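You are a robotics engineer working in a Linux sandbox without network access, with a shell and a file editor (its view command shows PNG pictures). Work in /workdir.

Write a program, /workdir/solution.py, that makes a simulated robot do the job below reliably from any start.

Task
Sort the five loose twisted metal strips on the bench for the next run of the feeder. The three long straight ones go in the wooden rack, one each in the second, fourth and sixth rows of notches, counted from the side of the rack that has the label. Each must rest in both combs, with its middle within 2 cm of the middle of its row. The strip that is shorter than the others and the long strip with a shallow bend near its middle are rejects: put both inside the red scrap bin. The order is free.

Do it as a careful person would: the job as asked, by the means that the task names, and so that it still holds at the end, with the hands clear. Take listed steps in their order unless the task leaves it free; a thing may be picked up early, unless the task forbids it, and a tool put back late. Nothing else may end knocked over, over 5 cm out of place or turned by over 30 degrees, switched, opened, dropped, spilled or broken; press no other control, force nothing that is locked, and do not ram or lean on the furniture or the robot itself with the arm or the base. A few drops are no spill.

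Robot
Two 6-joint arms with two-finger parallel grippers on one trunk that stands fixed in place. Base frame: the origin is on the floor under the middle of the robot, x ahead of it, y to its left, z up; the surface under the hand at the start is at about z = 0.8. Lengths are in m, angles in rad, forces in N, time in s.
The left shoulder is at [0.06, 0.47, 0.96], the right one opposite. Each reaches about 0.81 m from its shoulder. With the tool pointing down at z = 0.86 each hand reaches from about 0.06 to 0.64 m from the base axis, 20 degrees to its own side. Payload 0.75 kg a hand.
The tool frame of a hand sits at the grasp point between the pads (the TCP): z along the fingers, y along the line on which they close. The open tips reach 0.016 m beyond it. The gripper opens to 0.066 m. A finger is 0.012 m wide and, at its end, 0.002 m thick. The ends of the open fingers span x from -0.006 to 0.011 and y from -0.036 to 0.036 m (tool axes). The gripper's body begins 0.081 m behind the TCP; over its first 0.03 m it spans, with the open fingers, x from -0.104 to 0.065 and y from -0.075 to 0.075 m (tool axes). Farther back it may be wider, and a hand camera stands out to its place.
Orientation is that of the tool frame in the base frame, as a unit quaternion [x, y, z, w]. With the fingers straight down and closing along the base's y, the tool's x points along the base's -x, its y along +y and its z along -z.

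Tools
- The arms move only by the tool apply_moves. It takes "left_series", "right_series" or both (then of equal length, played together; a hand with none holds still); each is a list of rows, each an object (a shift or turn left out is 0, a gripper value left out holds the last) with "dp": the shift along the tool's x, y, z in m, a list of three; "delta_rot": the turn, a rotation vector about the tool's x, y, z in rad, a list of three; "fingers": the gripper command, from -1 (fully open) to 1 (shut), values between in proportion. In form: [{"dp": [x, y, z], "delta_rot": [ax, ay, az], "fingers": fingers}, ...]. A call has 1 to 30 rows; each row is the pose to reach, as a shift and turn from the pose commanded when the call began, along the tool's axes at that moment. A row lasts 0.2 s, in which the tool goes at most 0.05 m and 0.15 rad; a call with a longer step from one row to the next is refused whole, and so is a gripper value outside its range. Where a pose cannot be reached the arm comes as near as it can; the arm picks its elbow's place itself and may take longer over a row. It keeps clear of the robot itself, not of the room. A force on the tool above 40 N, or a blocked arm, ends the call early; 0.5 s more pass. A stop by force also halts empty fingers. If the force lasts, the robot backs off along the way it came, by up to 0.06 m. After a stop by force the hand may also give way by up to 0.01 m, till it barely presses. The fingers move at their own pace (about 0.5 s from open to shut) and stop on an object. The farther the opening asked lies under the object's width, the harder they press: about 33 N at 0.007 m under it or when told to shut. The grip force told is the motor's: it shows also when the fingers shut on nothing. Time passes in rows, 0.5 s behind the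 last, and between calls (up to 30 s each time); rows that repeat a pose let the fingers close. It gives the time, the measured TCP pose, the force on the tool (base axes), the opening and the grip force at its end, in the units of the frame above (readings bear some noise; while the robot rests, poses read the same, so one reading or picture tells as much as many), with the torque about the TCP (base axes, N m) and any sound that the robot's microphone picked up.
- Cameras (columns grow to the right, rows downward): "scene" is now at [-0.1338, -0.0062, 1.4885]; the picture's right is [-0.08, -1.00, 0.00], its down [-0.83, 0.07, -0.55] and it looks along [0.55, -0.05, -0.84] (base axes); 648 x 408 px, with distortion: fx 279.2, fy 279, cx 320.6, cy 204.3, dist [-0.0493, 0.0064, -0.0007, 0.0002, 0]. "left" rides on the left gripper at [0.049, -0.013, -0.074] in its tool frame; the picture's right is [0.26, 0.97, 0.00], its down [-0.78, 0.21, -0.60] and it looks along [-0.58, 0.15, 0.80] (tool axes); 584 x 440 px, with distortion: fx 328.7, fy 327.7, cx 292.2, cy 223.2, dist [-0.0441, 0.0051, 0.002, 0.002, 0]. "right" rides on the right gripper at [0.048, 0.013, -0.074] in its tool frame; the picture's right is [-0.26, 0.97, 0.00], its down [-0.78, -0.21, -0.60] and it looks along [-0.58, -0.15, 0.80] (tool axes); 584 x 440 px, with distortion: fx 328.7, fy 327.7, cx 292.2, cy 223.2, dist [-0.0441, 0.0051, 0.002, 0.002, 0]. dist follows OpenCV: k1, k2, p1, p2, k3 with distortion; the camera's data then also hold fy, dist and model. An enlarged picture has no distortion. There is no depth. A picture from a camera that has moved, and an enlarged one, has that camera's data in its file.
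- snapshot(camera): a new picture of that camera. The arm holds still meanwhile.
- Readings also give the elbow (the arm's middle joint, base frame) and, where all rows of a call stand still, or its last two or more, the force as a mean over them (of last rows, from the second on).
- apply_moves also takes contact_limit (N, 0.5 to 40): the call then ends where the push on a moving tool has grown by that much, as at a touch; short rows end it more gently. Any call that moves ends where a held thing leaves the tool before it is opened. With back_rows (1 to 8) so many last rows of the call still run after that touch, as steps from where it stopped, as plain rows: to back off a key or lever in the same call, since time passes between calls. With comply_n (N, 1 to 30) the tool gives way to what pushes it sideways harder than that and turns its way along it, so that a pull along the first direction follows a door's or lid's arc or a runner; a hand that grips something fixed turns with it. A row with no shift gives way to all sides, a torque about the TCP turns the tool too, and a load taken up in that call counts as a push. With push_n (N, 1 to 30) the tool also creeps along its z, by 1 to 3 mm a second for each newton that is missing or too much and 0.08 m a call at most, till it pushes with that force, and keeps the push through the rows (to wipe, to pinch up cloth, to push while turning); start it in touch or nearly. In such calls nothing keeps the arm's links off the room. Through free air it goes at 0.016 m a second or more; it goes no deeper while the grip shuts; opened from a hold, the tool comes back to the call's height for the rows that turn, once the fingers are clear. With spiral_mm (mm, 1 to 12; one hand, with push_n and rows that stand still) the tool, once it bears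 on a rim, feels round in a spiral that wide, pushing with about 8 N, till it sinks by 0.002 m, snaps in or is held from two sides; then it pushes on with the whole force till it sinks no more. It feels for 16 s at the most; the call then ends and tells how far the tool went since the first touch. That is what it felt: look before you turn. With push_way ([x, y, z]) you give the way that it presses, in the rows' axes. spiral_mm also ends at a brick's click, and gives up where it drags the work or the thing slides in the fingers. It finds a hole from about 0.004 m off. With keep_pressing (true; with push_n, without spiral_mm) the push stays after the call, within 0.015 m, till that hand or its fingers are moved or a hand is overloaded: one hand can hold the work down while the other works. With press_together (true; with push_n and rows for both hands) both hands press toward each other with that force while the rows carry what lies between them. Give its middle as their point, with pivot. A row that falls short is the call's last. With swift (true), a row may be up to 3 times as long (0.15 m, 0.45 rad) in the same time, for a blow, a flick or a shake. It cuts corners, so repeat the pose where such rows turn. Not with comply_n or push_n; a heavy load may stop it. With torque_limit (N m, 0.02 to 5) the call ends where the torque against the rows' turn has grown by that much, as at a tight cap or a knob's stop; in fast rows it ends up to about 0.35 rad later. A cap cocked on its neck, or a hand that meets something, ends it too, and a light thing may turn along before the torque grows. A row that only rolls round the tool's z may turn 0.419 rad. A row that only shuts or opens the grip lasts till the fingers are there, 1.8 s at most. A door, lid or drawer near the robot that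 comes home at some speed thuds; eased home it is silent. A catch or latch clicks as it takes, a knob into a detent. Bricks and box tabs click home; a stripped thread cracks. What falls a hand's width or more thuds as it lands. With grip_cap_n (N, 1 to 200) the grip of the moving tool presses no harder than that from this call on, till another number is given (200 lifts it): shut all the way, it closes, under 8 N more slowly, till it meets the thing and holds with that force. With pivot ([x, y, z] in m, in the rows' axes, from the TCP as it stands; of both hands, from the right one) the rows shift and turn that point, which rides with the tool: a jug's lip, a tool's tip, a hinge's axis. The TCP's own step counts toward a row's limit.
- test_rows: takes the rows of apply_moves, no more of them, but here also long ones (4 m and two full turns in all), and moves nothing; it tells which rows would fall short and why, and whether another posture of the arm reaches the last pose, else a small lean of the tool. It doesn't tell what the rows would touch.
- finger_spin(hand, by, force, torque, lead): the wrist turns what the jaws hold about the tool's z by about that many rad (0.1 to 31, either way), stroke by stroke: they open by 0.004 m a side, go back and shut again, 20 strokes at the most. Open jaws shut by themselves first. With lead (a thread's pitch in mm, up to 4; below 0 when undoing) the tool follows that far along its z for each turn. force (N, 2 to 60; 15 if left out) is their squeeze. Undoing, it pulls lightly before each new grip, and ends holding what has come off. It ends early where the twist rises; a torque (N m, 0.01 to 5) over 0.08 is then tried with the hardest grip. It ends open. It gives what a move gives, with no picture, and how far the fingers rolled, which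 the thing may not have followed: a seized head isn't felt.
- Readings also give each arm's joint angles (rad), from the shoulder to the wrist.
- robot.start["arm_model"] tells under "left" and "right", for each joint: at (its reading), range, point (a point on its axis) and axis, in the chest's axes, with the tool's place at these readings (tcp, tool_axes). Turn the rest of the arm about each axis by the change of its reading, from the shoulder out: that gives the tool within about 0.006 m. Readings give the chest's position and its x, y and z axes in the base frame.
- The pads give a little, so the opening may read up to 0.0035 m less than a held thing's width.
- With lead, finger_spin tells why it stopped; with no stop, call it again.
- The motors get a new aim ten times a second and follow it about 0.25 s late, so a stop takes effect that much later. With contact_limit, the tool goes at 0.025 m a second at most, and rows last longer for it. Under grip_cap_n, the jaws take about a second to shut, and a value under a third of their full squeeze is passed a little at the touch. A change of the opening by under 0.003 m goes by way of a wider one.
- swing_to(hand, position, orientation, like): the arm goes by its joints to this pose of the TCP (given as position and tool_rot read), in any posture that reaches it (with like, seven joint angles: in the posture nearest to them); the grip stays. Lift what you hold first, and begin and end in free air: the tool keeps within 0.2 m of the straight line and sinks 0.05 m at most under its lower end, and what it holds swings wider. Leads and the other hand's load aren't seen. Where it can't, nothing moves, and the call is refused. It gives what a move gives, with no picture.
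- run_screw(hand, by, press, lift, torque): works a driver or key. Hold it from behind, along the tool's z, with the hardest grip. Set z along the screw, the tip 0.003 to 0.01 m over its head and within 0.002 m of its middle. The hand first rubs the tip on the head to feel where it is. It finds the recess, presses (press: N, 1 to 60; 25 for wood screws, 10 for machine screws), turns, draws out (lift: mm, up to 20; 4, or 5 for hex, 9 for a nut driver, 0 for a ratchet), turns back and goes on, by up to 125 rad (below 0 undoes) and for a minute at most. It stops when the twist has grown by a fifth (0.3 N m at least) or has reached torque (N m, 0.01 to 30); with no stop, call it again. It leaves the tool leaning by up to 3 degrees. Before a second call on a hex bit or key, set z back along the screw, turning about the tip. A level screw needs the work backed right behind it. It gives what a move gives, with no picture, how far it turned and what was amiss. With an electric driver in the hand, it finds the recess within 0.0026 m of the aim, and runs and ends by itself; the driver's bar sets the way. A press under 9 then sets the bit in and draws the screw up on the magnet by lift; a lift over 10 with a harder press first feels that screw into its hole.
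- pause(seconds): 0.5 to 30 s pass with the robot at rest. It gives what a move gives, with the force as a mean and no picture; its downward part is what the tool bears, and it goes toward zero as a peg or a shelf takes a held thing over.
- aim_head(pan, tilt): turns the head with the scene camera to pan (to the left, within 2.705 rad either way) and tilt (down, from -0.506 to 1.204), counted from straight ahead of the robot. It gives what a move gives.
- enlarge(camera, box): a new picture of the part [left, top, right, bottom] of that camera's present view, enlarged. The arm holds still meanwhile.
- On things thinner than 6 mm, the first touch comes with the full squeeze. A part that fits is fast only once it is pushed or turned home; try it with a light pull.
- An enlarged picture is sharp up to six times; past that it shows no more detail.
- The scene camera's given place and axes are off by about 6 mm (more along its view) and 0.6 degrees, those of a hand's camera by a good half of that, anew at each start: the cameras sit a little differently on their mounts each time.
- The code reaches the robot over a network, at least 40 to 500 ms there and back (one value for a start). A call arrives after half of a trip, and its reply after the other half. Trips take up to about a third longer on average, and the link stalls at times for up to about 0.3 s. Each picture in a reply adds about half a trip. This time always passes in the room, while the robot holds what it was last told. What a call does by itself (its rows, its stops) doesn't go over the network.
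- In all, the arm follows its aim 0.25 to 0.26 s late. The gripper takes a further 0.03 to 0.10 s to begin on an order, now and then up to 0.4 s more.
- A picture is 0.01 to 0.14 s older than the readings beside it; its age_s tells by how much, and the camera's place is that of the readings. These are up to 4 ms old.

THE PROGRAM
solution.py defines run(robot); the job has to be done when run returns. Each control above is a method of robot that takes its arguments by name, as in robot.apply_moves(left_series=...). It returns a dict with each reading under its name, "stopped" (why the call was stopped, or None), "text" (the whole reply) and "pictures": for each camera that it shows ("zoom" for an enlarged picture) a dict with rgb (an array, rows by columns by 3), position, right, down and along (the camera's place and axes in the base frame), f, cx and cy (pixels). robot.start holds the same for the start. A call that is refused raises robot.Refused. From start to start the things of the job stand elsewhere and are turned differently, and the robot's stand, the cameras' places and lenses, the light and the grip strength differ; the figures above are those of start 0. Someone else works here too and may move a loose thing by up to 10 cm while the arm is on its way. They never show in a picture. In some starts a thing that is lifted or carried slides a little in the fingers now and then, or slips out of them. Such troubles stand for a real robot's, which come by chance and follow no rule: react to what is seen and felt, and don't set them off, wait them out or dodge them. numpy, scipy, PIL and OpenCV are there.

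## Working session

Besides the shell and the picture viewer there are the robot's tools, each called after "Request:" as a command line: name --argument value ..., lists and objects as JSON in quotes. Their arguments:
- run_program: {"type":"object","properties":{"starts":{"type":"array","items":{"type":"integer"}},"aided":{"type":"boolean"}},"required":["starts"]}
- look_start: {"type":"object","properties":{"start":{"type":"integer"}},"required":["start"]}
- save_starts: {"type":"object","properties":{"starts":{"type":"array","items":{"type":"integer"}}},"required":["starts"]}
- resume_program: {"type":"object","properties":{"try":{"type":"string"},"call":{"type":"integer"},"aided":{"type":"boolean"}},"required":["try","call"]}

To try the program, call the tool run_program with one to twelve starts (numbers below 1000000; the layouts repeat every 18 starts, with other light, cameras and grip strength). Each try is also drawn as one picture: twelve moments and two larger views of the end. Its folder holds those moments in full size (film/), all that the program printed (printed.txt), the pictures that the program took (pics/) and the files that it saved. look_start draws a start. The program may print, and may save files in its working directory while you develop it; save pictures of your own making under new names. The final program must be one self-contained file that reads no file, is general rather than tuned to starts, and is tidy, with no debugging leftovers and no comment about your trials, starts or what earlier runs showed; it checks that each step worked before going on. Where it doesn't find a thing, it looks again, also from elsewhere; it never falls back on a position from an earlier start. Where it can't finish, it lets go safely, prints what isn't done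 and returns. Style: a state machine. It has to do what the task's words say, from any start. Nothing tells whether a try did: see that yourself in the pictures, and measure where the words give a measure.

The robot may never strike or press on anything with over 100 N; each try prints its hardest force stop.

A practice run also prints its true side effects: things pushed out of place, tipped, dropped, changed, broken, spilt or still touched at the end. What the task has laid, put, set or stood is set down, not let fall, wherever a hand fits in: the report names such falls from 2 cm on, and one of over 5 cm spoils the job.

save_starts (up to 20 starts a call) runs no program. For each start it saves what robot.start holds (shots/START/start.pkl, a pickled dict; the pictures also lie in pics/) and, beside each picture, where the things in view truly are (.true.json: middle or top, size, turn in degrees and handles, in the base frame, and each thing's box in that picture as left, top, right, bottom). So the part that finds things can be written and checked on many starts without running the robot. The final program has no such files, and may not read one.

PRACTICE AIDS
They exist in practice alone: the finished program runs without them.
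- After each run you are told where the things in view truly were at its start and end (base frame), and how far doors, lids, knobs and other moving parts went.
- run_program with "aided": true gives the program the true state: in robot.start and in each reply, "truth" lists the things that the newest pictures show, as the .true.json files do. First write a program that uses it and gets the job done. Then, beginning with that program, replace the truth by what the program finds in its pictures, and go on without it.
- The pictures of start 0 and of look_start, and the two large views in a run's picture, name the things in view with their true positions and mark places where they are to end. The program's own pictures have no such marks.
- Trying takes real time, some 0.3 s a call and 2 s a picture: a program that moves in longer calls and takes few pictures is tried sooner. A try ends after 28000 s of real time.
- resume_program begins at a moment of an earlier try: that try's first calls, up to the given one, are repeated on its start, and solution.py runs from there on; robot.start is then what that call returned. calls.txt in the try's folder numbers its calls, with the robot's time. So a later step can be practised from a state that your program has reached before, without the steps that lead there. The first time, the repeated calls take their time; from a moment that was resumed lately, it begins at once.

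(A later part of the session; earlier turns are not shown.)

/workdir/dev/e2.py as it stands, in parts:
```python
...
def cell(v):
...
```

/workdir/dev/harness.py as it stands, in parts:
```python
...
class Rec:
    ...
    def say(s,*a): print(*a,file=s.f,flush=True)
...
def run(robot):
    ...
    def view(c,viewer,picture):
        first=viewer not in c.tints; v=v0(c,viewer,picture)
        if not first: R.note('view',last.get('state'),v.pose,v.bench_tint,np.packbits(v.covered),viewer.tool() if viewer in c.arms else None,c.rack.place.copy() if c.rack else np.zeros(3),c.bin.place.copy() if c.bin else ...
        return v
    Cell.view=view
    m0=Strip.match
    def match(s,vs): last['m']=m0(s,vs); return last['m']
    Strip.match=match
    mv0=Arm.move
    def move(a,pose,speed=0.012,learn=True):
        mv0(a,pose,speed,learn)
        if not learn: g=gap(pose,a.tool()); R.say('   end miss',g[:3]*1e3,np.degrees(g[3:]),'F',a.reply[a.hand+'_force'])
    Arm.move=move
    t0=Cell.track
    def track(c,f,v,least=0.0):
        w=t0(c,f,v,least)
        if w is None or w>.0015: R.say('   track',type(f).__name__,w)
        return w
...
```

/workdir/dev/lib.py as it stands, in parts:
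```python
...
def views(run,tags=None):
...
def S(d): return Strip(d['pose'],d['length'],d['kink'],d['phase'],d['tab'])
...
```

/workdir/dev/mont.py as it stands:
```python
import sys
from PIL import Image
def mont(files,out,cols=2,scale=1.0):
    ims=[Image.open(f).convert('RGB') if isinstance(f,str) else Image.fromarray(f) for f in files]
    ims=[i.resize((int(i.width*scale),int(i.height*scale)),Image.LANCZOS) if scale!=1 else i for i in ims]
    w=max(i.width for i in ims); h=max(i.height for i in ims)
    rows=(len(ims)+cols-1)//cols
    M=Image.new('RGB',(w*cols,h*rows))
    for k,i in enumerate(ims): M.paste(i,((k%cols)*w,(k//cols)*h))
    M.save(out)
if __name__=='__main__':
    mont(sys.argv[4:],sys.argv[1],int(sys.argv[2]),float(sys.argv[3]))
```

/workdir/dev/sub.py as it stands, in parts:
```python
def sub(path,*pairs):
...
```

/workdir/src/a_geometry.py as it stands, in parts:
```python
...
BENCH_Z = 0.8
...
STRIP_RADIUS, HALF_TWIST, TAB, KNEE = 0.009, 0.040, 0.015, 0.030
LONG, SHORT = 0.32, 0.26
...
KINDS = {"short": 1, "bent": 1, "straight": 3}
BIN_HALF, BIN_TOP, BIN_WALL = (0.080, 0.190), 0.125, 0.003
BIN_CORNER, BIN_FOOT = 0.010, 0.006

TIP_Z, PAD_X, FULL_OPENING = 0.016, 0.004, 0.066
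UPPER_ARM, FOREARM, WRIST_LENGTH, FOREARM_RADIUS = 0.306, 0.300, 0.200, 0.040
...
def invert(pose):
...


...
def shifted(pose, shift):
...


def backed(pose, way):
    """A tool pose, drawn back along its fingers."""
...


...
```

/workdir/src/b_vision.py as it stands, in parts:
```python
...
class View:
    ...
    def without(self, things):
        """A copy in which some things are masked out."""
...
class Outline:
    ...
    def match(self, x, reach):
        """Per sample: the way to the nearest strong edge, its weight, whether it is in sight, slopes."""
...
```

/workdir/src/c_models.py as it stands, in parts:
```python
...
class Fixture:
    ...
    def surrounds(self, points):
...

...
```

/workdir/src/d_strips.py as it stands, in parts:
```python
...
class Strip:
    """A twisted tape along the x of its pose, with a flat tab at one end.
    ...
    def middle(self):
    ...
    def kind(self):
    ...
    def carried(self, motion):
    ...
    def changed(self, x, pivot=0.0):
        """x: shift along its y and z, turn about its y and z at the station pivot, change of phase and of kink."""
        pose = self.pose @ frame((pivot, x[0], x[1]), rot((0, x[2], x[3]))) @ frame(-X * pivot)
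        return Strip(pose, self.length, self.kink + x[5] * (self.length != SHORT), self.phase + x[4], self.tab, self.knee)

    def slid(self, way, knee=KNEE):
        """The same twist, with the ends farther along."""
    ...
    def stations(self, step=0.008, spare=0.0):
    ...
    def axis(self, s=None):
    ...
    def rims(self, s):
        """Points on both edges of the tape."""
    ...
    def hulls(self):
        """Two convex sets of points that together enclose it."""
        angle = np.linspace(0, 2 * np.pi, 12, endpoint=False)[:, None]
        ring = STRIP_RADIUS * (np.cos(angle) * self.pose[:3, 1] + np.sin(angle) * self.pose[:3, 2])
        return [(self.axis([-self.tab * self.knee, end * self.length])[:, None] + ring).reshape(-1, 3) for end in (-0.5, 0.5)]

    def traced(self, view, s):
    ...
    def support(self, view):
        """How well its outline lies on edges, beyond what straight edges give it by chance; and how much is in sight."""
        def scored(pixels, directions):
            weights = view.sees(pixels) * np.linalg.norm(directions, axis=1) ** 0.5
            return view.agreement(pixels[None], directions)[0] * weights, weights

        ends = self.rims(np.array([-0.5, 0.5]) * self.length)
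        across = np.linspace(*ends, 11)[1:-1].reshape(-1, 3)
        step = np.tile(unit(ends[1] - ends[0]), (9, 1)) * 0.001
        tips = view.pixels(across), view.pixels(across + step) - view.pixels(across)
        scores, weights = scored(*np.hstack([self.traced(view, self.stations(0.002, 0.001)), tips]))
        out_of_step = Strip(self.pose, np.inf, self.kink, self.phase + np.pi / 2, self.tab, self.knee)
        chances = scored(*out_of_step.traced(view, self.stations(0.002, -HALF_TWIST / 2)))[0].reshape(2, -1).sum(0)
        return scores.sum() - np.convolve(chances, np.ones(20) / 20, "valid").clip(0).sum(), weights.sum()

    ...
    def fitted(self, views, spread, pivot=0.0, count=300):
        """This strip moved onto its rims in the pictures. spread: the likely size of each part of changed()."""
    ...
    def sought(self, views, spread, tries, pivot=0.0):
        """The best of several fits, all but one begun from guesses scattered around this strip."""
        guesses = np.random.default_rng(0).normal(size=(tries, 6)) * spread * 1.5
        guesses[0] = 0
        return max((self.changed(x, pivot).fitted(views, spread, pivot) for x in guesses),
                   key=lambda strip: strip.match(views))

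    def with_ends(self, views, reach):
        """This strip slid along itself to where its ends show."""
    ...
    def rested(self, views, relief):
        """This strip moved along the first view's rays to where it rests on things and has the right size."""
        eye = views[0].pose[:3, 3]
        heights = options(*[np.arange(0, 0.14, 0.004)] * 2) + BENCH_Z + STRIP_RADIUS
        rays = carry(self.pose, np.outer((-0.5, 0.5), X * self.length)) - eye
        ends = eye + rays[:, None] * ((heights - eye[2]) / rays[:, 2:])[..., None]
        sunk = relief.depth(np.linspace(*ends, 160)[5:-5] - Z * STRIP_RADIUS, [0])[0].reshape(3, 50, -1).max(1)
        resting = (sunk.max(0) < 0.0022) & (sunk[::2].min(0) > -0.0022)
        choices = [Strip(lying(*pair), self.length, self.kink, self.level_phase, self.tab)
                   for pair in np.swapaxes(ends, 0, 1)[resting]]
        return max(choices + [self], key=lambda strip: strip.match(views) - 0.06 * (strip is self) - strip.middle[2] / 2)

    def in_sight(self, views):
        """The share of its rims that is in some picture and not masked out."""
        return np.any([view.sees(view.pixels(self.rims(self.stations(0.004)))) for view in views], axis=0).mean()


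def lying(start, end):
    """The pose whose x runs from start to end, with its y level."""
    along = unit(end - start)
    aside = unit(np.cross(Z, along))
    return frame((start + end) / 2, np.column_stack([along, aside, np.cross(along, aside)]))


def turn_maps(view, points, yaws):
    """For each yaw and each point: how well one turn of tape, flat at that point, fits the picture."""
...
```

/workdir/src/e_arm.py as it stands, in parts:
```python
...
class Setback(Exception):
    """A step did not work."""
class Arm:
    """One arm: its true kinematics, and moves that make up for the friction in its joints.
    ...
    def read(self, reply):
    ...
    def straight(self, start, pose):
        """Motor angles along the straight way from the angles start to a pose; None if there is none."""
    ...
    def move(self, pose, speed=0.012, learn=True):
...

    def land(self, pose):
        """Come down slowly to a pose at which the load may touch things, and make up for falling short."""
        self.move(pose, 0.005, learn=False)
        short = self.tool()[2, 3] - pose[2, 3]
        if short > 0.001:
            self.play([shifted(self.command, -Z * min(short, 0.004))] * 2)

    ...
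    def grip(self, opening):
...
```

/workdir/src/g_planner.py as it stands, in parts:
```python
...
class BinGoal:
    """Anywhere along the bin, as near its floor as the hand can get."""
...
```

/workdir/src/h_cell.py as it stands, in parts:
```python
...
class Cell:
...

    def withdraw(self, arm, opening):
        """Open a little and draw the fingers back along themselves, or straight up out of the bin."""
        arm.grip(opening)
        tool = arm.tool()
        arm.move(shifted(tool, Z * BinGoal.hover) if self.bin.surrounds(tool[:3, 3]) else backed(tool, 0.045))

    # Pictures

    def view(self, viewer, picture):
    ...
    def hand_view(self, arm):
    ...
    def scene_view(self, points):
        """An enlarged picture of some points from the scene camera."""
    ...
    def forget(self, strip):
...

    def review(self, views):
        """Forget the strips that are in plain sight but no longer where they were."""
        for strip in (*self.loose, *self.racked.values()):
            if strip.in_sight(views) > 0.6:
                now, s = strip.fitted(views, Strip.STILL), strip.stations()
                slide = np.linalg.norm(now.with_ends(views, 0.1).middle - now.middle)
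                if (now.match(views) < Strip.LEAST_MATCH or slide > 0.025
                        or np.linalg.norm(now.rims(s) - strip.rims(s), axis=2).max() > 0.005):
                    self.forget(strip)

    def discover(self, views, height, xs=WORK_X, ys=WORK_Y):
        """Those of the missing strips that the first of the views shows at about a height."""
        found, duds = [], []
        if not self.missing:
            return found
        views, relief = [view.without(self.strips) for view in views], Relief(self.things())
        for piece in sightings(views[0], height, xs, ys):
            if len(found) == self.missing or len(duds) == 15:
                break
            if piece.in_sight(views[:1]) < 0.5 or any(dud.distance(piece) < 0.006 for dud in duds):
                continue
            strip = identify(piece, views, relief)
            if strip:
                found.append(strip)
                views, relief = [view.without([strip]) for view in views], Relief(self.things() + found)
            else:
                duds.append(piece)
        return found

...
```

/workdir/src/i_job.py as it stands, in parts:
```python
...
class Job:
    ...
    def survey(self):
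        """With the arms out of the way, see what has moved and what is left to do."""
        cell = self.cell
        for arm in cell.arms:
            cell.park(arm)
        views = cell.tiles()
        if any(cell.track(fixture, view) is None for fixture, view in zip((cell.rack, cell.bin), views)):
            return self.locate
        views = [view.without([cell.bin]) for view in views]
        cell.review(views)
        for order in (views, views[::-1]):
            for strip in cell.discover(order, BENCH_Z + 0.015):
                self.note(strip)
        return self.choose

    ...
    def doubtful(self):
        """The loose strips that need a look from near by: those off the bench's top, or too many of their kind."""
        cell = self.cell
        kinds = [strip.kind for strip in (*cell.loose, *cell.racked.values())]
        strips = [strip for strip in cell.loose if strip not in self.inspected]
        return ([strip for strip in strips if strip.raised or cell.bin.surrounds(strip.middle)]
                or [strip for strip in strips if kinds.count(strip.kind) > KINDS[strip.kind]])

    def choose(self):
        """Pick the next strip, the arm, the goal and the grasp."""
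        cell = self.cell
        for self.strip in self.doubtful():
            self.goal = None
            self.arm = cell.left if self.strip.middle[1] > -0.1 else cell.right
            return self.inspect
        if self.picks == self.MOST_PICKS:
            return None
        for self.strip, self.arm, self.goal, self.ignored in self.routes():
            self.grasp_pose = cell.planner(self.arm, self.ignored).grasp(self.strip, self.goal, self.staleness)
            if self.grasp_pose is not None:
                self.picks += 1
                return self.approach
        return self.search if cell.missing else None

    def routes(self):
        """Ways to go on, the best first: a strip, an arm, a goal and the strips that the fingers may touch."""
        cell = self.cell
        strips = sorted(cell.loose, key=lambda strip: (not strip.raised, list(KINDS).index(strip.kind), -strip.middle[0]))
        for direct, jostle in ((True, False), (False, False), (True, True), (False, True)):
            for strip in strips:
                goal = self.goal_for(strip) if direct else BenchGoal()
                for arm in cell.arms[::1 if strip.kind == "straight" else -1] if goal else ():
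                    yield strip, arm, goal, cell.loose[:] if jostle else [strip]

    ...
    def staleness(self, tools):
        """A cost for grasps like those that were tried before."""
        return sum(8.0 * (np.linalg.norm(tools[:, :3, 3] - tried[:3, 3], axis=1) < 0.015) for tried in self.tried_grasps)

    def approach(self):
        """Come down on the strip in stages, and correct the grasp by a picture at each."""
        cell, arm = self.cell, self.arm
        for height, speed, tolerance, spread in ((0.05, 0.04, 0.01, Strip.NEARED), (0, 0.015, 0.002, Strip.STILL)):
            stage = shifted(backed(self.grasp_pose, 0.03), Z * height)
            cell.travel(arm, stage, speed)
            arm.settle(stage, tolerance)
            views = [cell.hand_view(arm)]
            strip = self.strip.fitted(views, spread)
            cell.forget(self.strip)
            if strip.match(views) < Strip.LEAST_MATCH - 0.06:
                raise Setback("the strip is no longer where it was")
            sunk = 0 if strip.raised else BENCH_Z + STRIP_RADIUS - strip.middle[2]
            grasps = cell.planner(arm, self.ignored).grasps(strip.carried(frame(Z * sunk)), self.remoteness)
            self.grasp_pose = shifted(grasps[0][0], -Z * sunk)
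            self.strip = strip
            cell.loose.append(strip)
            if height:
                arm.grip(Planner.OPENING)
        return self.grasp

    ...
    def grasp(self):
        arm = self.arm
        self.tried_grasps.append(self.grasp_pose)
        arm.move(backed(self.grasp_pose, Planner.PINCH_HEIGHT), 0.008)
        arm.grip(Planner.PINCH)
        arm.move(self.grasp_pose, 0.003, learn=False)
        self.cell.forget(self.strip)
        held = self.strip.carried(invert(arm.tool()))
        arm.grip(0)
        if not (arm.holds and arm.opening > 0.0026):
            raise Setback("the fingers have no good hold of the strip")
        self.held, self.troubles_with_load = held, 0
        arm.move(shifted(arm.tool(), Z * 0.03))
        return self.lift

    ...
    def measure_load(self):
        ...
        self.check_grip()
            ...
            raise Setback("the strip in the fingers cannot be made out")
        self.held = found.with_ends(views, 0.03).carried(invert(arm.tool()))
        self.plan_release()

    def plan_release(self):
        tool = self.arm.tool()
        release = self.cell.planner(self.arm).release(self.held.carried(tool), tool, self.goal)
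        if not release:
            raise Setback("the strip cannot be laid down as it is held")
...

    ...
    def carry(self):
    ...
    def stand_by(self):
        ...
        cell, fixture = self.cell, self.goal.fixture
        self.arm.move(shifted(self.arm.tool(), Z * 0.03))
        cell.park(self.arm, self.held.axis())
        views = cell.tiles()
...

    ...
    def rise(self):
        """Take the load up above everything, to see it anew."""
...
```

```bash
cd /workdir && cat dev/lib.py dev/sub.py; cat dev/m13.py | head -40
```

```text
import glob,pickle,sys
sys.path.insert(0,'/workdir/dev')
from mont import mont
for _f in sorted(glob.glob('/workdir/src/[a-y]_*.py')): exec(compile(open(_f).read(),_f,'exec'))
np.set_printoptions(linewidth=200,suppress=True,precision=3)
def campose(p): return frame(p['position'],square(np.column_stack([p['right'],p['down'],p['along']])))
def toolpose(r,h): return frame(r[h+'_position'],Rotation.from_quat(r[h+'_tool_rot']).as_matrix())
def draw(fit,k=0,base=None):
    o=fit.outlines[k]; im=(o.view.rgb if base is None else np.dstack([base]*3)).clip(0,255).astype(np.uint8).copy()
    off,w,s,_=o.match(fit.x,2)
    for q,a,b in zip(o.project(fit.x)[0],w,s):
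        if o.view.shows(q): cv2.circle(im,tuple(np.int32(q*16)),14,(255,0,0) if a>.3 else (0,0,255) if b else (0,160,0),-1,cv2.LINE_AA,4)
    return im
def load(run):
    return pickle.load(open(glob.glob(f'/workdir/runs/{run}/log.pkl' if '_' in run else f'/workdir/runs/{run}*/log.pkl')[0],'rb'))
def overlay(view,strip,im=None,col=(255,0,0)):
    im=view.rgb.clip(0,255).astype(np.uint8).copy() if im is None else im
    s=strip.stations(0.001)
    for side in(-1,1):
        q=view.pixels(strip.axis(s)+side*strip.across(s)*STRIP_RADIUS)
        cv2.polylines(im,[np.int32(q*16)],False,col,1,cv2.LINE_AA,4)
    return im
import json,time
class FakeRobot:
    def __init__(s,n): s.start=pickle.load(open(f'/workdir/shots/{n}/start.pkl','rb'))
def true_things(T):
    strips=[]; rack=bin_=None
    for t in T:
        n=t['name']
        if 'twisted' in n:
            a=np.radians(t['yaw']); d=np.array([np.cos(a),np.sin(a),0]); c=np.array(t['centre'])
            strips.append(Strip(lying(c-d,c+d),SHORT if 'short' in n else LONG,0.14 if 'bent' in n else 0,np.pi/2+TWIST*(0.145 if 'short' not in n else 0.115),-1))
        if n=='red scrap bin': bin_=Bin((*t['centre'][:2],np.radians(t['yaw'])))
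        if n=='fourth rack groove': rack=Rack((t['top'][0]-0.015,t['top'][1],0))
    return rack,bin_,strips
def true_layout(n): return true_things(json.load(open(f'/workdir/shots/{n}/pics/000_scene.true.json'))['things'])
def views(run,tags=None):
    log=load(run); out=[]; w={}
    for i,(n,k,r) in enumerate(log):
        for h in('left','right'):
            if h+'_gripper_width' in r: w[h]=r[h+'_gripper_width']
        if n=='note' and k[0]=='view' and (tags is None or k[1] in tags):
            j=max(j for j in range(i) if log[j][2].get('pictures')); (cam,p),=log[j][2]['pictures'].items()
            if k[4].size!=(p['rgb'].shape[0]*p['rgb'].shape[1]+7)//8: continue
            v=View(p,k[2],k[3]); v.covered=np.unpackbits(k[4])[:v.covered.size].reshape(v.covered.shape)>0
            v.tag,v.tool,v.rack,v.bin,v.extra,v.cam,v.index,v.opening=k[1],k[5],Rack(k[6]),Bin(k[7]),k[8],cam,i,w.get(cam); out.append(v)
    return out
def shade(v):
    im=v.rgb.clip(0,255).astype(np.uint8).copy(); im[v.covered]=im[v.covered]//2+np.uint8([0,0,60]); return im
def S(d): return Strip(d['pose'],d['length'],d['kink'],d['phase'],d['tab'])
def desc(s):
    a=s.pose[:3,0]*np.sign(s.pose[1,0])
    return f"{s.kind[:3]}({s.middle[0]*1e3:.0f},{s.middle[1]*1e3:.0f},{s.middle[2]*1e3:.0f} y{np.degrees(np.arctan2(a[1],a[0])):.1f} p{np.degrees(a[2]):.0f} k{s.kink*1e3:.1f} t{s.tab*np.sign(s.pose[1,0]):.0f})"
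def sub(path,*pairs):
    s=open(path).read()
    for a,b in pairs:
        assert s.count(a)==1,(path,a,s.count(a))
        s=s.replace(a,b)
    open(path,'w').write(s)
exec(open('/workdir/dev/lib.py').read())
def cover(P,tool,points):
    cam=tool@P.arm.mount; r,d,a=carry(invert(cam),points).T
    fr=(abs(r)<.85*a)&(abs(d)<.65*a)&((d<-.3*a)|(abs(r)<.25*a)); lines=points+np.multiply.outer(np.arange(0.03,0.25,0.008),unit(cam[:3,3]-points))
    return (fr&(P.relief.depth(lines,[.002])[0].max(0)<0)).mean(),np.linalg.norm(cam[:3,3]-points.mean(0))
for n in (0,2,3,4,5,8,9,14,17):
    rb=FakeRobot(n); rack,bin_,S_=true_layout(n); L=Arm(rb,'left'); R=Arm(rb,'right')
    th=[rack,bin_,Feeder(np.r_[rack.place[:2]+(.07,.606),0])]
    pts=carry(bin_.pose,[(.05*np.sign(bin_.pose[0,0]),y,.012) for y in np.linspace(-.16,.16,11)])
    P=Planner(L,th); t=time.time(); o=' '.join('%.2f/%.2f'%cover(P,t,pts) for t in P.lookouts(pts,4)); t=time.time()-t
    pts=carry(rack.pose,[(.075,y,.033) for y in np.linspace(-.16,.16,11)]); Q=Planner(R,th)
    print(n,o,f'{t:.1f}s | rack',' '.join('%.2f/%.2f'%cover(Q,t,pts) for t in Q.lookouts(pts,3)),len(P.vantages(bin_.pose[:3,3],(.3,.5),1.0,7)),len(Q.vantages(rack.pose[:3,3],(.2,.36),.94,7)))
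V=[v for v in views('016_start2003',['check_bin']) if v.index<200]
mont([shade(v) for v in V][:6],'/workdir/dev/o.png',2,0.9)
```

```bash
cd /workdir && cat > dev/n1.py <<'EOF'
exec(open('/workdir/dev/lib.py').read())
import os
for d in sorted(glob.glob('/workdir/runs/01[56]_start*')):
    run=os.path.basename(d)
    V=views(run,['approach'])
    out=[]
    for v in V[::2]:
        s=S(v.extra['strip']); s=s.fitted([v],Strip.NEARED); line=f"{s.kind[:2]}"
        for sh in (0,-0.08,-0.04,0.04,0.08):
            t=s.slid(sh,KNEE+s.tab*sh) if False else s.slid(sh)
            if sh: t=t.fitted([v],Strip.NEARED)
            e=t.with_ends([v],0.1); way=(invert(t.pose)@e.pose)[0,3]
            line+=f" {(way+sh)*1e3:.0f}"+('' if t.match([v])>.18 else 'x')
        out.append(line)
    print(run,' | '.join(out))
EOF
OMP_NUM_THREADS=1 timeout 570 python dev/n1.py
```

```text
015_start101 sh 4 4 4 6 6 | be 0 -0 2 -2 4 | st 2 2 2 2 2 | st 2 2 2 2 0 | st 6 6 6 6 6
015_start1111 sh 12 -42 12 12 12 | be -2 -10 -0 36 62 | st 0 -0 -0 0 0 | st 0 -0 -0 0 0 | st 2 2 2 2 2
015_start1212 sh -2 -2 -2 -2 -2 | be -4 -12 8 34 178 | st 2 2 -0 2 2 | st 0 2 2 2 2 | st 0 2 -2 2 2
015_start505 sh 0 -2 -0 0 0 | be -4 -10 8 36 180 | st 0 2 -2 -2 2 | st -2 -2 -2 2 2 | st 2 -2 -2 2 2
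015_start808 sh 14 -6 16 16 16 | be 0 -10 18 18 180 | st 0 -0 -0 0 0 | st -2 -2 -2 0 0 | st -2 -2 -2 -2 -2
015_start909 sh 0 -0 2 2 0 | be -2 -64 -52 0 6 | st -2 -0 -0 0 0 | st -2 -0 -2 2 2 | st 0 -0 -0 0 0
016_start1998 sh -2 -2 -0 0 0 | be -2 -14 -2 32 74 | st 0 2 -0 2 0 | st -2 2 -2 2 0 | st 2 2 2 2 2
016_start1999 sh 2 2 2 2 2 | be -2 -34 10 38 180 | st 0 -0 -2 -2 0 | st -2 -2 -2 -2 0 | st -2 2 -2 2 2
016_start2000 sh 0 -2 -0 0 0 | be -2 -4 -4 -2 60 | st 0 2 2 2 2 | st -2 -0 -0 0 -2 | st 0 -0 -0 0 0
016_start2001 sh 14 -4 -6 16 12 | be 0 12 -0 38 80 | be 8 -14 60 32 76 | st 0 -0 -4 0 0 | st 0 -0 -0 0 0 | st 0 -0 -2 0 2
016_start2002 sh 0 2 2 2 2 | be 2 -0 -2 2 2 | be 0 -0 -0 50 88 | be 0 -2 -4 2 2 | be 0 -2 -0 48 44 | st -2 -2 -2 2 2 | st 0 2 -0 2 2 | st 0 -0 -2 2 2
016_start2003 sh 0 2 -0 -2 -2 | be 0 -10 -2 34 78 | st 0 -0 -2 -2 2 | st -2 -2 -2 -2 -2 | st 2 2 2 2 2
016_start2007 sh 6 6 8 8 8 | be 0 -64 -22 40 78 | st 2 -0 2 0 0 | st -2 -2 -2 -2 -2 | st 2 2 -2 2 2
016_start2014 sh 10 12 12 16 12 | be -2 -14 -4 56 98 | st -2 -2 -2 2 2 | st -2 -2 -2 -2 0 | st 0 -0 -0 0 2
```

```bash
cd /workdir && cat > dev/n2.py <<'EOF'
exec(open('/workdir/dev/lib.py').read())
import os
for d in sorted(glob.glob('/workdir/runs/01[56]_start*'))[int(sys.argv[1])::2]:
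    run=os.path.basename(d)
    V=views(run,['lift','align']); out=[]
    for a,b in zip(V,V[1:]):
        if a.cam in('left','right') and b.cam=='zoom' and a.tag==b.tag and b.index-a.index<4:
            held=S(a.extra['held']); s=held.carried(a.tool); pivot=carry(invert(held.pose),X*PAD_X)[0]
            f=s.sought([a,b],Strip.HELD,3,pivot); line=f"{s.kind[:2]}"
            for sh in (0,-0.08,0.08):
                t=f.slid(sh)
                if sh: t=t.sought([a,b],Strip.HELD,3,pivot-sh)
                e=t.with_ends([a,b],0.1); way=(invert(t.pose)@e.pose)[0,3]
                line+=f" {(way+sh)*1e3:.0f}"+('' if t.match([a,b])>.24 else 'x')
            out.append(line)
    print(run[4:],'|'.join(out),flush=True)
EOF
(OMP_NUM_THREADS=1 timeout 570 python dev/n2.py 0 > /tmp/a0 &  OMP_NUM_THREADS=1 timeout 570 python dev/n2.py 1 > /tmp/a1; wait); cat /tmp/a0 /tmp/a1
```

```text
start101 sh 0 -2 0|sh 2 2 2|sh 0 -0 -2|be 0 -70 80|be 0 -2 42|st 0 -0 0|st 0 -0 0|st 0 -0 0|st 0 -0 0|st 0 -0 80|st 0 -0 0
start1212 sh 0 -2 0|sh -2 -2 -2|be -2 -82 86|be 0 -68 102|st 0 -0 0|st 0 -2 0|st -2 -2 0|st 2 2 2|st -2 -2 -2|st 2 2 2
start808 sh 0 -0 0|sh 0 -0 0|be 2 -68 64|be 0 -80 76|st 0 -0 0|st 0 -0 0|st 0 -0 2|st 0 -0 2|st 0 -0 2|st 0 -0 0
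start1998 sh 0 -2 -2|sh -20 -20 46|be -2 -30 100|be 0 -74x 82|st -2 -2 0|st 0 -2 -2|st 0 -0 0|st 0 -0 0|st 0 -0 2|st 0 -0 0
start2000 sh 0 -0x 0|sh 0 -0 0|be 0 -74x 98|be -2 -80x 100|st 0 -0 0|st 0 -0 0|st -2 -2 -2|st 2 2 2|st -2 -2 -2|st 0 -0 0
start2002 sh -2 -0x -2|sh 0 -0 0|be -2 -140x 28x|be 0 -86 80x|st -2 -2 -2|st 0 -0 0|st 0 -0 0|st 0 -0 2|st 0 -0 0|st 0 -0 0
start2007 sh -16 -16 -16|sh 20 -20 24|be 0 -80 0x|be -2 -2 0|st -2 -2 -2|st 0 -0 0|st -2 -2 -2|st -2 4 -2|st -2 -2 -2|st 0 -0 0
start1111 sh 0 -0x 0|sh 0 -0 0|be 0 -70x 74|be 0 -80 72|st -2 -2 -2|st 0 -0 0|st -2 -2 -2|st -2 -4 -2|st 0 -0 0|st 0 -0 0
start505 sh -2 -2 -2|sh 0 -2 0|be 0 -88 60|be -2 -80 62|st 0 -0 0|st 0 -34 0|st 0 -2 0|st -2 -2 0|st 0 -0 0|st -2 -2 -2
start909 sh 0 -2 0|sh -2 -4 -2|sh 0 -0 0|sh 0 -2 -2|sh 0 -0 0|sh 0 -0 -2|sh 0 -2 0|be -2 -82 6|be 0 -0 0|st 0 -0 0|st 0 -0 0|st 0 -0 0|st 0 -0 0|st 0 -2 0|st 0 -0 -2
start1999 sh 0 -0 -2|sh 0 -0 48|be 0 -90x 50|be 0 -58 64|st -2 -2 -2|st 0 -44 2|st -2 -2 -2|st -2 -2 -2|st -2 -2 -2|st 0 -0 0
start2001 sh 0 -2 -2|sh 0 -2 0|be 0 -80x 84|be 2 -0 72|be 0 -2 90|be -2 -2 78|be 0 -0 80|be 22 14x 62|be -20 -50 82|be 2 -70 62|be 0 -82 64|be 4 -80 52|st 0 -0 0|st 0 -2 0|st 0 -0 0|st 0 -0 0|st 0 -0 2|st 0 -2 0
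start2003 sh 2 2 2|sh -12 -12 -12|be 0 -80 62|be 0 -80 62|st 0 -2 -2|st 0 -0 0|st 0 -0 0|st 0 -0 0|st 0 -0 0|st 0 -0 0
start2014 sh 0 -0 0|sh 0 -0 0|be -2 -68 86|be -2 -70x 98|st 0 -2 -2|st 0 -0 0|st -2 -4 -2|st 0 -0 0|st 0 -2 0|st 0 -0 0
```

```bash
cd /workdir && cp -r src bak/src5 && cat > dev/ed30.py <<'EOF'
exec(open('/workdir/dev/sub.py').read().split("exec(open")[0])
sub('/workdir/src/d_strips.py',
('''        return Strip(pose, self.length, self.kink + x[5] * (self.length != SHORT), self.phase + x[4], self.tab, self.knee)
''','''        kink = self.kink + x[5] * (self.length != SHORT)
        return Strip(pose, self.length, kink, self.phase + x[4], self.tab, self.knee)
'''),
('''        return [(self.axis([-self.tab * self.knee, end * self.length])[:, None] + ring).reshape(-1, 3) for end in (-0.5, 0.5)]
''','''        legs = [self.axis([-self.tab * self.knee, end * self.length]) for end in (-0.5, 0.5)]
        return [(leg[:, None] + ring).reshape(-1, 3) for leg in legs]
'''),
('''        """How well its outline lies on edges, beyond what straight edges give it by chance; and how much is in sight."""
''','''        """How well its outline lies on edges, less what straight edges give by chance; and how much is in sight."""
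'''),
('''        """The best of several fits, all but one begun from guesses scattered around this strip."""
        guesses''','''        """The best of several fits, all but one begun from guesses around this strip. A straight one stays straight."""
        spread = np.r_[spread[:5], spread[5] * (self.kind == "bent")]
        guesses'''),
('''        return max(choices + [self], key=lambda strip: strip.match(views) - 0.06 * (strip is self) - strip.middle[2] / 2)
''','''        return max(choices + [self],
                   key=lambda strip: strip.match(views) - 0.06 * (strip is self) - strip.middle[2] / 2)
'''),
('''for view in views], axis=0).mean()
''','''for view in views], axis=0).mean()

    def has_moved(self, views):
        """Whether the pictures have its place in plain sight, and show that it no longer lies so."""
        if self.in_sight(views) < 0.6:
            return False
        now, s = self.fitted(views, Strip.STILL), self.stations()
        slide = np.linalg.norm(now.with_ends(views, 0.1).middle - now.middle)
        return (now.match(views) < Strip.LEAST_MATCH or slide > 0.025
                or np.linalg.norm(now.rims(s) - self.rims(s), axis=2).max() > 0.005)
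'''))
s=open('/workdir/src/h_cell.py').read()
a=s.index('    def review(self'); b=s.index('    def discover(self')
open('/workdir/src/h_cell.py','w').write(s[:a]+s[b:])
sub('/workdir/src/h_cell.py',
('''    def withdraw(self, arm, opening):
        """Open a little and draw the fingers back along themselves, or straight up out of the bin."""
        arm.grip(opening)
        tool = arm.tool()
        arm.move(shifted(tool, Z * BinGoal.hover) if self.bin.surrounds(tool[:3, 3]) else backed(tool, 0.045))
''','''    def withdraw(self, arm, opening):
        """Open a little and draw the fingers back along themselves, or straight up out of the bin."""
        arm.grip(opening)
        if self.bin.surrounds(arm.tool()[:3, 3]):
            arm.rise(CLEAR_Z)
        else:
            arm.move(backed(arm.tool(), 0.045))
'''))
sub('/workdir/src/a_geometry.py',
('''BIN_CORNER, BIN_FOOT = 0.010, 0.006
''','''BIN_CORNER, BIN_FOOT = 0.010, 0.006
CLEAR_Z = BENCH_Z + BIN_TOP + 0.04
'''))
sub('/workdir/src/e_arm.py',
('''    def land(self, pose):
''','''    def rise(self, height):
        """Go straight up to a height, if the tool is lower."""
        tool = self.tool()
        if tool[2, 3] < height - 0.002:
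            self.move(shifted(tool, Z * (height - tool[2, 3])))

    def land(self, pose):
'''))
sub('/workdir/src/i_job.py',
('''        cell.review(views)
''','''        for strip in (*cell.loose, *cell.racked.values()):
            if strip.has_moved(views):
                cell.forget(strip)
'''),
('''        kinds = [strip.kind for strip in (*cell.loose, *cell.racked.values())]
''','''        kinds = [strip.kind for strip in cell.strips]
'''),
('''        strips = sorted(cell.loose, key=lambda strip: (not strip.raised, list(KINDS).index(strip.kind), -strip.middle[0]))
''','''        strips = sorted(cell.loose,
                        key=lambda strip: (not strip.raised, list(KINDS).index(strip.kind), -strip.middle[0]))
'''),
('''                self.picks += 1
                return self.approach
''','''                self.picks += 1
                self.tried_grasps.append(self.grasp_pose)
                return self.approach
'''),
('''        self.tried_grasps.append(self.grasp_pose)
        arm.move(backed''','''        arm.move(backed'''),
('''        cell, arm = self.cell, self.arm
        for height, speed, tolerance, spread in''','''        cell, arm, surveyed = self.cell, self.arm, self.strip
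        for height, speed, tolerance, spread in'''),
('''            views = [cell.hand_view(arm)]
            strip = self.strip.fitted(views, spread)
''','''            if surveyed.has_moved([cell.scene_view(surveyed.surroundings).without([cell.bin])]):
                raise Setback("the strip seems to have moved")
            views = [cell.hand_view(arm)]
            strip = self.strip.fitted(views, spread)
'''),
('''found.with_ends(views, 0.03).carried''','''found.with_ends(views, 0.1).carried'''),
('''        tool = self.arm.tool()
        self.arm.move(shifted(tool, Z * max(BENCH_Z + BIN_TOP + 0.04 - tool[2, 3], 0.01)))
''','''        self.arm.rise(CLEAR_Z)
'''),
('''        self.arm.move(shifted(self.arm.tool(), Z * 0.03))
        cell.park''','''        self.arm.rise(self.arm.tool()[2, 3] + 0.03)
        cell.park'''),
('''        arm.move(shifted(arm.tool(), Z * 0.03))
        return self.lift''','''        arm.rise(arm.tool()[2, 3] + 0.03)
        return self.lift'''),
)
sub('/workdir/dev/harness.py',
('''    mv0=Arm.move
''','''    hm0=Strip.has_moved
    def has_moved(s,vs):
        r=hm0(s,vs)
        if last['state']=='approach':
            now,st=s.fitted(vs,Strip.STILL),s.stations()
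            R.say(f"   check {'MOVED' if r else ''} sight{s.in_sight(vs):.2f} m{now.match(vs):.2f} slide{np.linalg.norm(now.with_ends(vs,0.1).middle-now.middle)*1e3:.0f} rims{np.linalg.norm(now.rims(st)-s.rims(st),axis=2).max()*1e3:.1f}")
        return r
    Strip.has_moved=has_moved
    mv0=Arm.move
'''))
EOF
python dev/ed30.py && sh dev/mk.sh; awk 'length>120{print FILENAME": "FNR": "length}' src/*; cat dev/mkf.py dev/fault_list.txt
```

```text
src/i_job.py: 128: 121
import json,subprocess,sys
subprocess.run('sh dev/mk.sh',shell=True)
SIG={n:[t for t in json.load(open(f'shots/{n}/pics/000_scene.true.json'))['things'] if 'short' in t['name']][0]['centre'][:2] for n in range(18)}
open('solution.py','a').write(open('dev/faults.py').read().replace('#LIST#',f'SIG={SIG}\n'+open('dev/fault_list.txt').read()))
FAULTS={
 6:{1:('drop',0.55),4:('move',(-0.02,0.06,0.0)),5:('drop',0.8)},
 8:{2:('drop',0.75),4:('slide',1.5,5),5:('drop',0.5)},
 11:{1:('move',(0.0,-0.08,0.0)),2:('slide',1,6),3:('goal',(-0.03,0.04,0.1)),5:('drop',0.97)},
 16:{3:('drop',0.9),5:('goal',(-0.02,-0.05,-0.1)),6:('move',(0.0,0.04,0.0))},
}
```

```bash
cd /workdir && sed -n 128p src/i_job.py && python - <<'EOF'
exec(open('/workdir/dev/sub.py').read().split("exec(open")[0])
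sub('/workdir/src/i_job.py',('''        return sum(8.0 * (np.linalg.norm(tools[:, :3, 3] - tried[:3, 3], axis=1) < 0.015) for tried in self.tried_grasps)
''','''        return sum(8 * (np.linalg.norm(tools[:, :3, 3] - tried[:3, 3], axis=1) < 0.015) for tried in self.tried_grasps)
'''))
EOF
cat > dev/fault_list.txt <<'EOF'
FAULTS={
 11:{1:('move',(0.011,-0.08,0.0)),3:('move',(-0.005,0.04,0.0)),5:('move',(0,0.04,0))},
 9:{2:('move',(0.0,-0.04,0.0)),3:('drop',0.8)},
 3:{3:('move',(0,-0.08,0))},
}
EOF
python dev/mkf.py; tail -3 solution.py
```

```text
        return sum(8.0 * (np.linalg.norm(tools[:, :3, 3] - tried[:3, 3], axis=1) < 0.015) for tried in self.tried_grasps)
    carry_.__name__='carry'; approach_.__name__='approach'
    Job.carry,Job.approach=carry_,approach_
    _run0(robot)
```

Request:
run_program --starts '[29,27,21]' --aided true

```text
start 29: the program ran to its end; ended at 660 s after 264 calls; force stops 0; side effects: none; picture: runs/018_start29/film.png
truly, at the start (base frame, m): twisted metal strip middle [0.425, -0.325, 0.809], turned -90.0 degrees; sixth rack groove top [0.64, -0.28, 0.824], turned -90.0 degrees; twisted metal strip middle [0.332, -0.322, 0.809], turned -90.0 degrees; fourth rack groove top [0.58, -0.28, 0.824], turned -90.0 degrees; twisted metal strip middle [0.207, -0.275, 0.809], turned -90.0 degrees; second rack groove top [0.52, -0.28, 0.824], turned -90.0 degrees; short twisted strip middle [0.236, 0.197, 0.809], turned 98.0 degrees; red scrap bin middle [0.525, 0.129, 0.862], turned 1.0 degrees; bent twisted strip middle [0.373, 0.119, 0.809], turned 97.0 degrees; second tube brush tuft middle [0.471, 0.402, 0.814], slid to -0.0 (shut 0.0, open 0.002); first tube brush tuft middle [0.479, 0.402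, 0.814], slid to -0.0 (shut 0.0, open 0.002); red emergency stop middle [0.628, 0.458, 0.892], slid to 0.0 (shut 0.0, open 0.008); third tube brush tuft middle [0.471, 0.402, 0.806], slid to -0.0 (shut 0.0, open 0.002); fourth tube brush tuft middle [0.479, 0.402, 0.806], slid to -0.0 (shut 0.0, open 0.002); black lift switch middle [0.628, 0.525, 0.876], turned to 0.0 degrees (shut 0.0, open 60.0); brass push rod middle [0.524, 0.55, 0.81], turned -89.0 degrees
truly, at the end (base frame, m): twisted metal strip middle [0.641, -0.281, 0.833], turned -90.0 degrees; sixth rack groove top [0.64, -0.28, 0.824], turned -90.0 degrees; twisted metal strip middle [0.58, -0.281, 0.833], turned -90.0 degrees; fourth rack groove top [0.58, -0.28, 0.824], turned -90.0 degrees; twisted metal strip middle [0.521, -0.281, 0.833], turned -90.0 degrees; second rack groove top [0.52, -0.28, 0.824], turned -90.0 degrees; short twisted strip middle [0.589, 0.171, 0.813], turned 90.0 degrees; red scrap bin middle [0.525, 0.129, 0.862], turned 1.0 degrees; bent twisted strip middle [0.56, 0.144, 0.813], turned 88.0 degrees; second tube brush tuft middle [0.471, 0.402, 0.814], slid to -0.0 (shut 0.0, open 0.002); first tube brush tuft middle [0.479, 0.402, 0.814], slid to -0.0 (shut 0.0, open 0.002); third tube brush tuft middle [0.471, 0.402, 0.806], slid to -0.0 (shut 0.0, open 0.002); fourth tube brush tuft middle [0.479, 0.402, 0.806], slid to -0.0 (shut 0.0, open 0.002); red emergency stop middle [0.628, 0.458, 0.892], slid to 0.0 (shut 0.0, open 0.008); brass push rod middle [0.524, 0.55, 0.81], turned -89.0 degrees; pliers middle [0.571, -0.533, 0.808], turned 0.0 degrees
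truly, parts that move: second tube brush tuft slides from 0 (shut) to 2 (open) mm: -0 at the start, -0 to -0 on the way, -0 at the end; first tube brush tuft slides from 0 (shut) to 2 (open) mm: -0 at the start, -0 to -0 on the way, -0 at the end; red emergency stop slides from 0 (shut) to 8 (open) mm: 0 at the start, 0 to 0 on the way, 0 at the end; third tube brush tuft slides from 0 (shut) to 2 (open) mm: -0 at the start, -0 to -0 on the way, -0 at the end; fourth tube brush tuft slides from 0 (shut) to 2 (open) mm: -0 at the start, -0 to -0 on the way, -0 at the end; black lift switch turns from 0 (shut) to 60 (open) degrees: 0 at the start, 0 to 0 on the way, 0 at the end; black pusher bar slides from 0 (shut) to 68 (open) mm: 0 at the start, 0 to 0 on the way, 0 at the end; green feed button slides from 0 (shut) to 5 (open) mm: -0 at the start, -0 to -0 on the way, -0 at the end
faults 11 {1: ('move', (0.011, -0.08, 0.0)), 3: ('move', (-0.005, 0.04, 0.0)), 5: ('move', (0, 0.04, 0))}
approach: the strip seems to have moved
approach: the strip seems to have moved
approach: the strip seems to have moved
Done: three strips are racked, two are in the bin.
picks 8 time 653.8

start 27: the program ran to its end; ended at 647 s after 252 calls; force stops 0; side effects: bent strip was dropped, not set down; bent twisted strip was let fall 15 cm into its place; picture: runs/018_start27/film.png
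truly, at the start (base frame, m): twisted metal strip middle [0.474, -0.33, 0.809], turned -90.0 degrees; sixth rack groove top [0.69, -0.28, 0.824], turned -90.0 degrees; twisted metal strip middle [0.364, -0.326, 0.809], turned -90.0 degrees; fourth rack groove top [0.63, -0.28, 0.824], turned -90.0 degrees; twisted metal strip middle [0.304, -0.313, 0.809], turned -90.0 degrees; second rack groove top [0.57, -0.28, 0.824], turned -90.0 degrees; short twisted strip middle [0.275, 0.195, 0.809], turned 102.0 degrees; red scrap bin middle [0.587, 0.127, 0.862], turned 164.0 degrees; bent twisted strip middle [0.406, 0.089, 0.809], turned 82.0 degrees; second tube brush tuft middle [0.521, 0.402, 0.814], slid to -0.0 (shut 0.0, open 0.002); first tube brush tuft middle [0.529, 0.402, 0.814], slid to -0.0 (shut 0.0, open 0.002); third tube brush tuft middle [0.521, 0.402, 0.806], slid to -0.0 (shut 0.0, open 0.002)
truly, at the end (base frame, m): twisted metal strip middle [0.689, -0.281, 0.833], turned -90.0 degrees; sixth rack groove top [0.69, -0.28, 0.824], turned -90.0 degrees; twisted metal strip middle [0.631, -0.279, 0.833], turned -90.0 degrees; fourth rack groove top [0.63, -0.28, 0.824], turned -90.0 degrees; twisted metal strip middle [0.571, -0.279, 0.833], turned -90.0 degrees; second rack groove top [0.57, -0.28, 0.824], turned -90.0 degrees; short twisted strip middle [0.638, 0.087, 0.813], turned 74.0 degrees; red scrap bin middle [0.586, 0.126, 0.862], turned 164.0 degrees; bent twisted strip middle [0.595, 0.095, 0.813], turned 88.0 degrees; second tube brush tuft middle [0.521, 0.402, 0.814], slid to -0.0 (shut 0.0, open 0.002); first tube brush tuft middle [0.529, 0.402, 0.814], slid to -0.0 (shut 0.0, open 0.002); third tube brush tuft middle [0.521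, 0.402, 0.806], slid to -0.0 (shut 0.0, open 0.002); fourth tube brush tuft middle [0.529, 0.402, 0.806], slid to -0.0 (shut 0.0, open 0.002)
truly, parts that move: second tube brush tuft slides from 0 (shut) to 2 (open) mm: -0 at the start, -0 to -0 on the way, -0 at the end; first tube brush tuft slides from 0 (shut) to 2 (open) mm: -0 at the start, -0 to -0 on the way, -0 at the end; third tube brush tuft slides from 0 (shut) to 2 (open) mm: -0 at the start, -0 to -0 on the way, -0 at the end; red emergency stop slides from 0 (shut) to 8 (open) mm: 0 at the start, 0 to 0 on the way, 0 at the end; fourth tube brush tuft slides from 0 (shut) to 2 (open) mm: -0 at the start, -0 to -0 on the way, -0 at the end; black lift switch turns from 0 (shut) to 60 (open) degrees: 0 at the start, 0 to 0 on the way, 0 at the end; green feed button slides from 0 (shut) to 5 (open) mm: -0 at the start, -0 to -0 on the way, -0 at the end; black pusher bar slides from 0 (shut) to 68 (open) mm: 0 at the start, 0 to 0 on the way, 0 at the end
faults 9 {2: ('move', (0.0, -0.04, 0.0)), 3: ('drop', 0.8)}
approach: the strip seems to have moved
carry: injected drop
Done: three strips are racked, two are in the bin.
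picks 6 time 642.2

start 21: the program ran to its end; ended at 680 s after 280 calls; force stops 1, the hardest at 40 N; side effects: bent twisted strip was let fall 2 cm into its place; picture: runs/018_start21/film.png
truly, at the start (base frame, m): twisted metal strip middle [0.46, -0.38, 0.809], turned -90.0 degrees; sixth rack groove top [0.69, -0.33, 0.824], turned -90.0 degrees; twisted metal strip middle [0.39, -0.375, 0.809], turned -90.0 degrees; fourth rack groove top [0.63, -0.33, 0.824], turned -90.0 degrees; twisted metal strip middle [0.257, -0.338, 0.809], turned -90.0 degrees; second rack groove top [0.57, -0.33, 0.824], turned -90.0 degrees; short twisted strip middle [0.31, 0.093, 0.809], turned -96.0 degrees; red scrap bin middle [0.57, 0.07, 0.862], turned 0.0 degrees; bent twisted strip middle [0.408, 0.078, 0.809], turned -98.0 degrees; second tube brush tuft middle [0.521, 0.352, 0.814], slid to -0.0 (shut 0.0, open 0.002); first tube brush tuft middle [0.529, 0.352, 0.814], slid to -0.0 (shut 0.0, open 0.002); third tube brush tuft middle [0.521, 0.352, 0.806], slid to -0.0 (shut 0.0, open 0.002); brass push rod middle [0.574, 0.5, 0.81], turned -89.0 degrees; red emergency stop middle [0.678, 0.408, 0.892], slid to 0.0 (shut 0.0, open 0.008); black lift switch middle [0.678, 0.475, 0.876], turned to 0.0 degrees (shut 0.0, open 60.0); green feed button middle [0.678, 0.54, 0.87], slid to -0.0 (shut 0.0, open 0.005)
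truly, at the end (base frame, m): twisted metal strip middle [0.69, -0.329, 0.833], turned -90.0 degrees; sixth rack groove top [0.691, -0.33, 0.824], turned -90.0 degrees; twisted metal strip middle [0.631, -0.329, 0.833], turned -90.0 degrees; fourth rack groove top [0.631, -0.33, 0.824], turned -90.0 degrees; twisted metal strip middle [0.571, -0.33, 0.833], turned -90.0 degrees; second rack groove top [0.571, -0.33, 0.824], turned -90.0 degrees; short twisted strip middle [0.638, 0.11, 0.813], turned -91.0 degrees; red scrap bin middle [0.571, 0.07, 0.862], turned 0.0 degrees; bent twisted strip middle [0.621, 0.077, 0.813], turned -92.0 degrees; second tube brush tuft middle [0.521, 0.352, 0.814], slid to -0.0 (shut 0.0, open 0.002); first tube brush tuft middle [0.529, 0.352, 0.814], slid to -0.0 (shut 0.0, open 0.002); third tube brush tuft middle [0.521, 0.352, 0.806], slid to -0.0 (shut 0.0, open 0.002); fourth tube brush tuft middle [0.529, 0.352, 0.806], slid to -0.0 (shut 0.0, open 0.002); brass push rod middle [0.574, 0.5, 0.81], turned -89.0 degrees
truly, parts that move: second tube brush tuft slides from 0 (shut) to 2 (open) mm: -0 at the start, -0 to -0 on the way, -0 at the end; first tube brush tuft slides from 0 (shut) to 2 (open) mm: -0 at the start, -0 to -0 on the way, -0 at the end; third tube brush tuft slides from 0 (shut) to 2 (open) mm: -0 at the start, -0 to -0 on the way, -0 at the end; red emergency stop slides from 0 (shut) to 8 (open) mm: 0 at the start, 0 to 0 on the way, 0 at the end; black lift switch turns from 0 (shut) to 60 (open) degrees: 0 at the start, 0 to 0 on the way, 0 at the end; green feed button slides from 0 (shut) to 5 (open) mm: -0 at the start, -0 to -0 on the way, -0 at the end; wooden strip lift slides from 0 (shut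) to 50 (open) mm: -0 at the start, -0 to -0 on the way, -0 at the end; fourth tube brush tuft slides from 0 (shut) to 2 (open) mm: -0 at the start, -0 to -0 on the way, -0 at the end
faults 3 {3: ('move', (0, -0.08, 0))}
lay: the left arm stopped: stopped in row 4 (left hand): the force on the tool passed its limit at 40 N (the readings are from after the stop); the commanded pose is now the measured one
approach: the strip seems to have moved
Done: three strips are racked, two are in the bin.
picks 6 time 673.9
```

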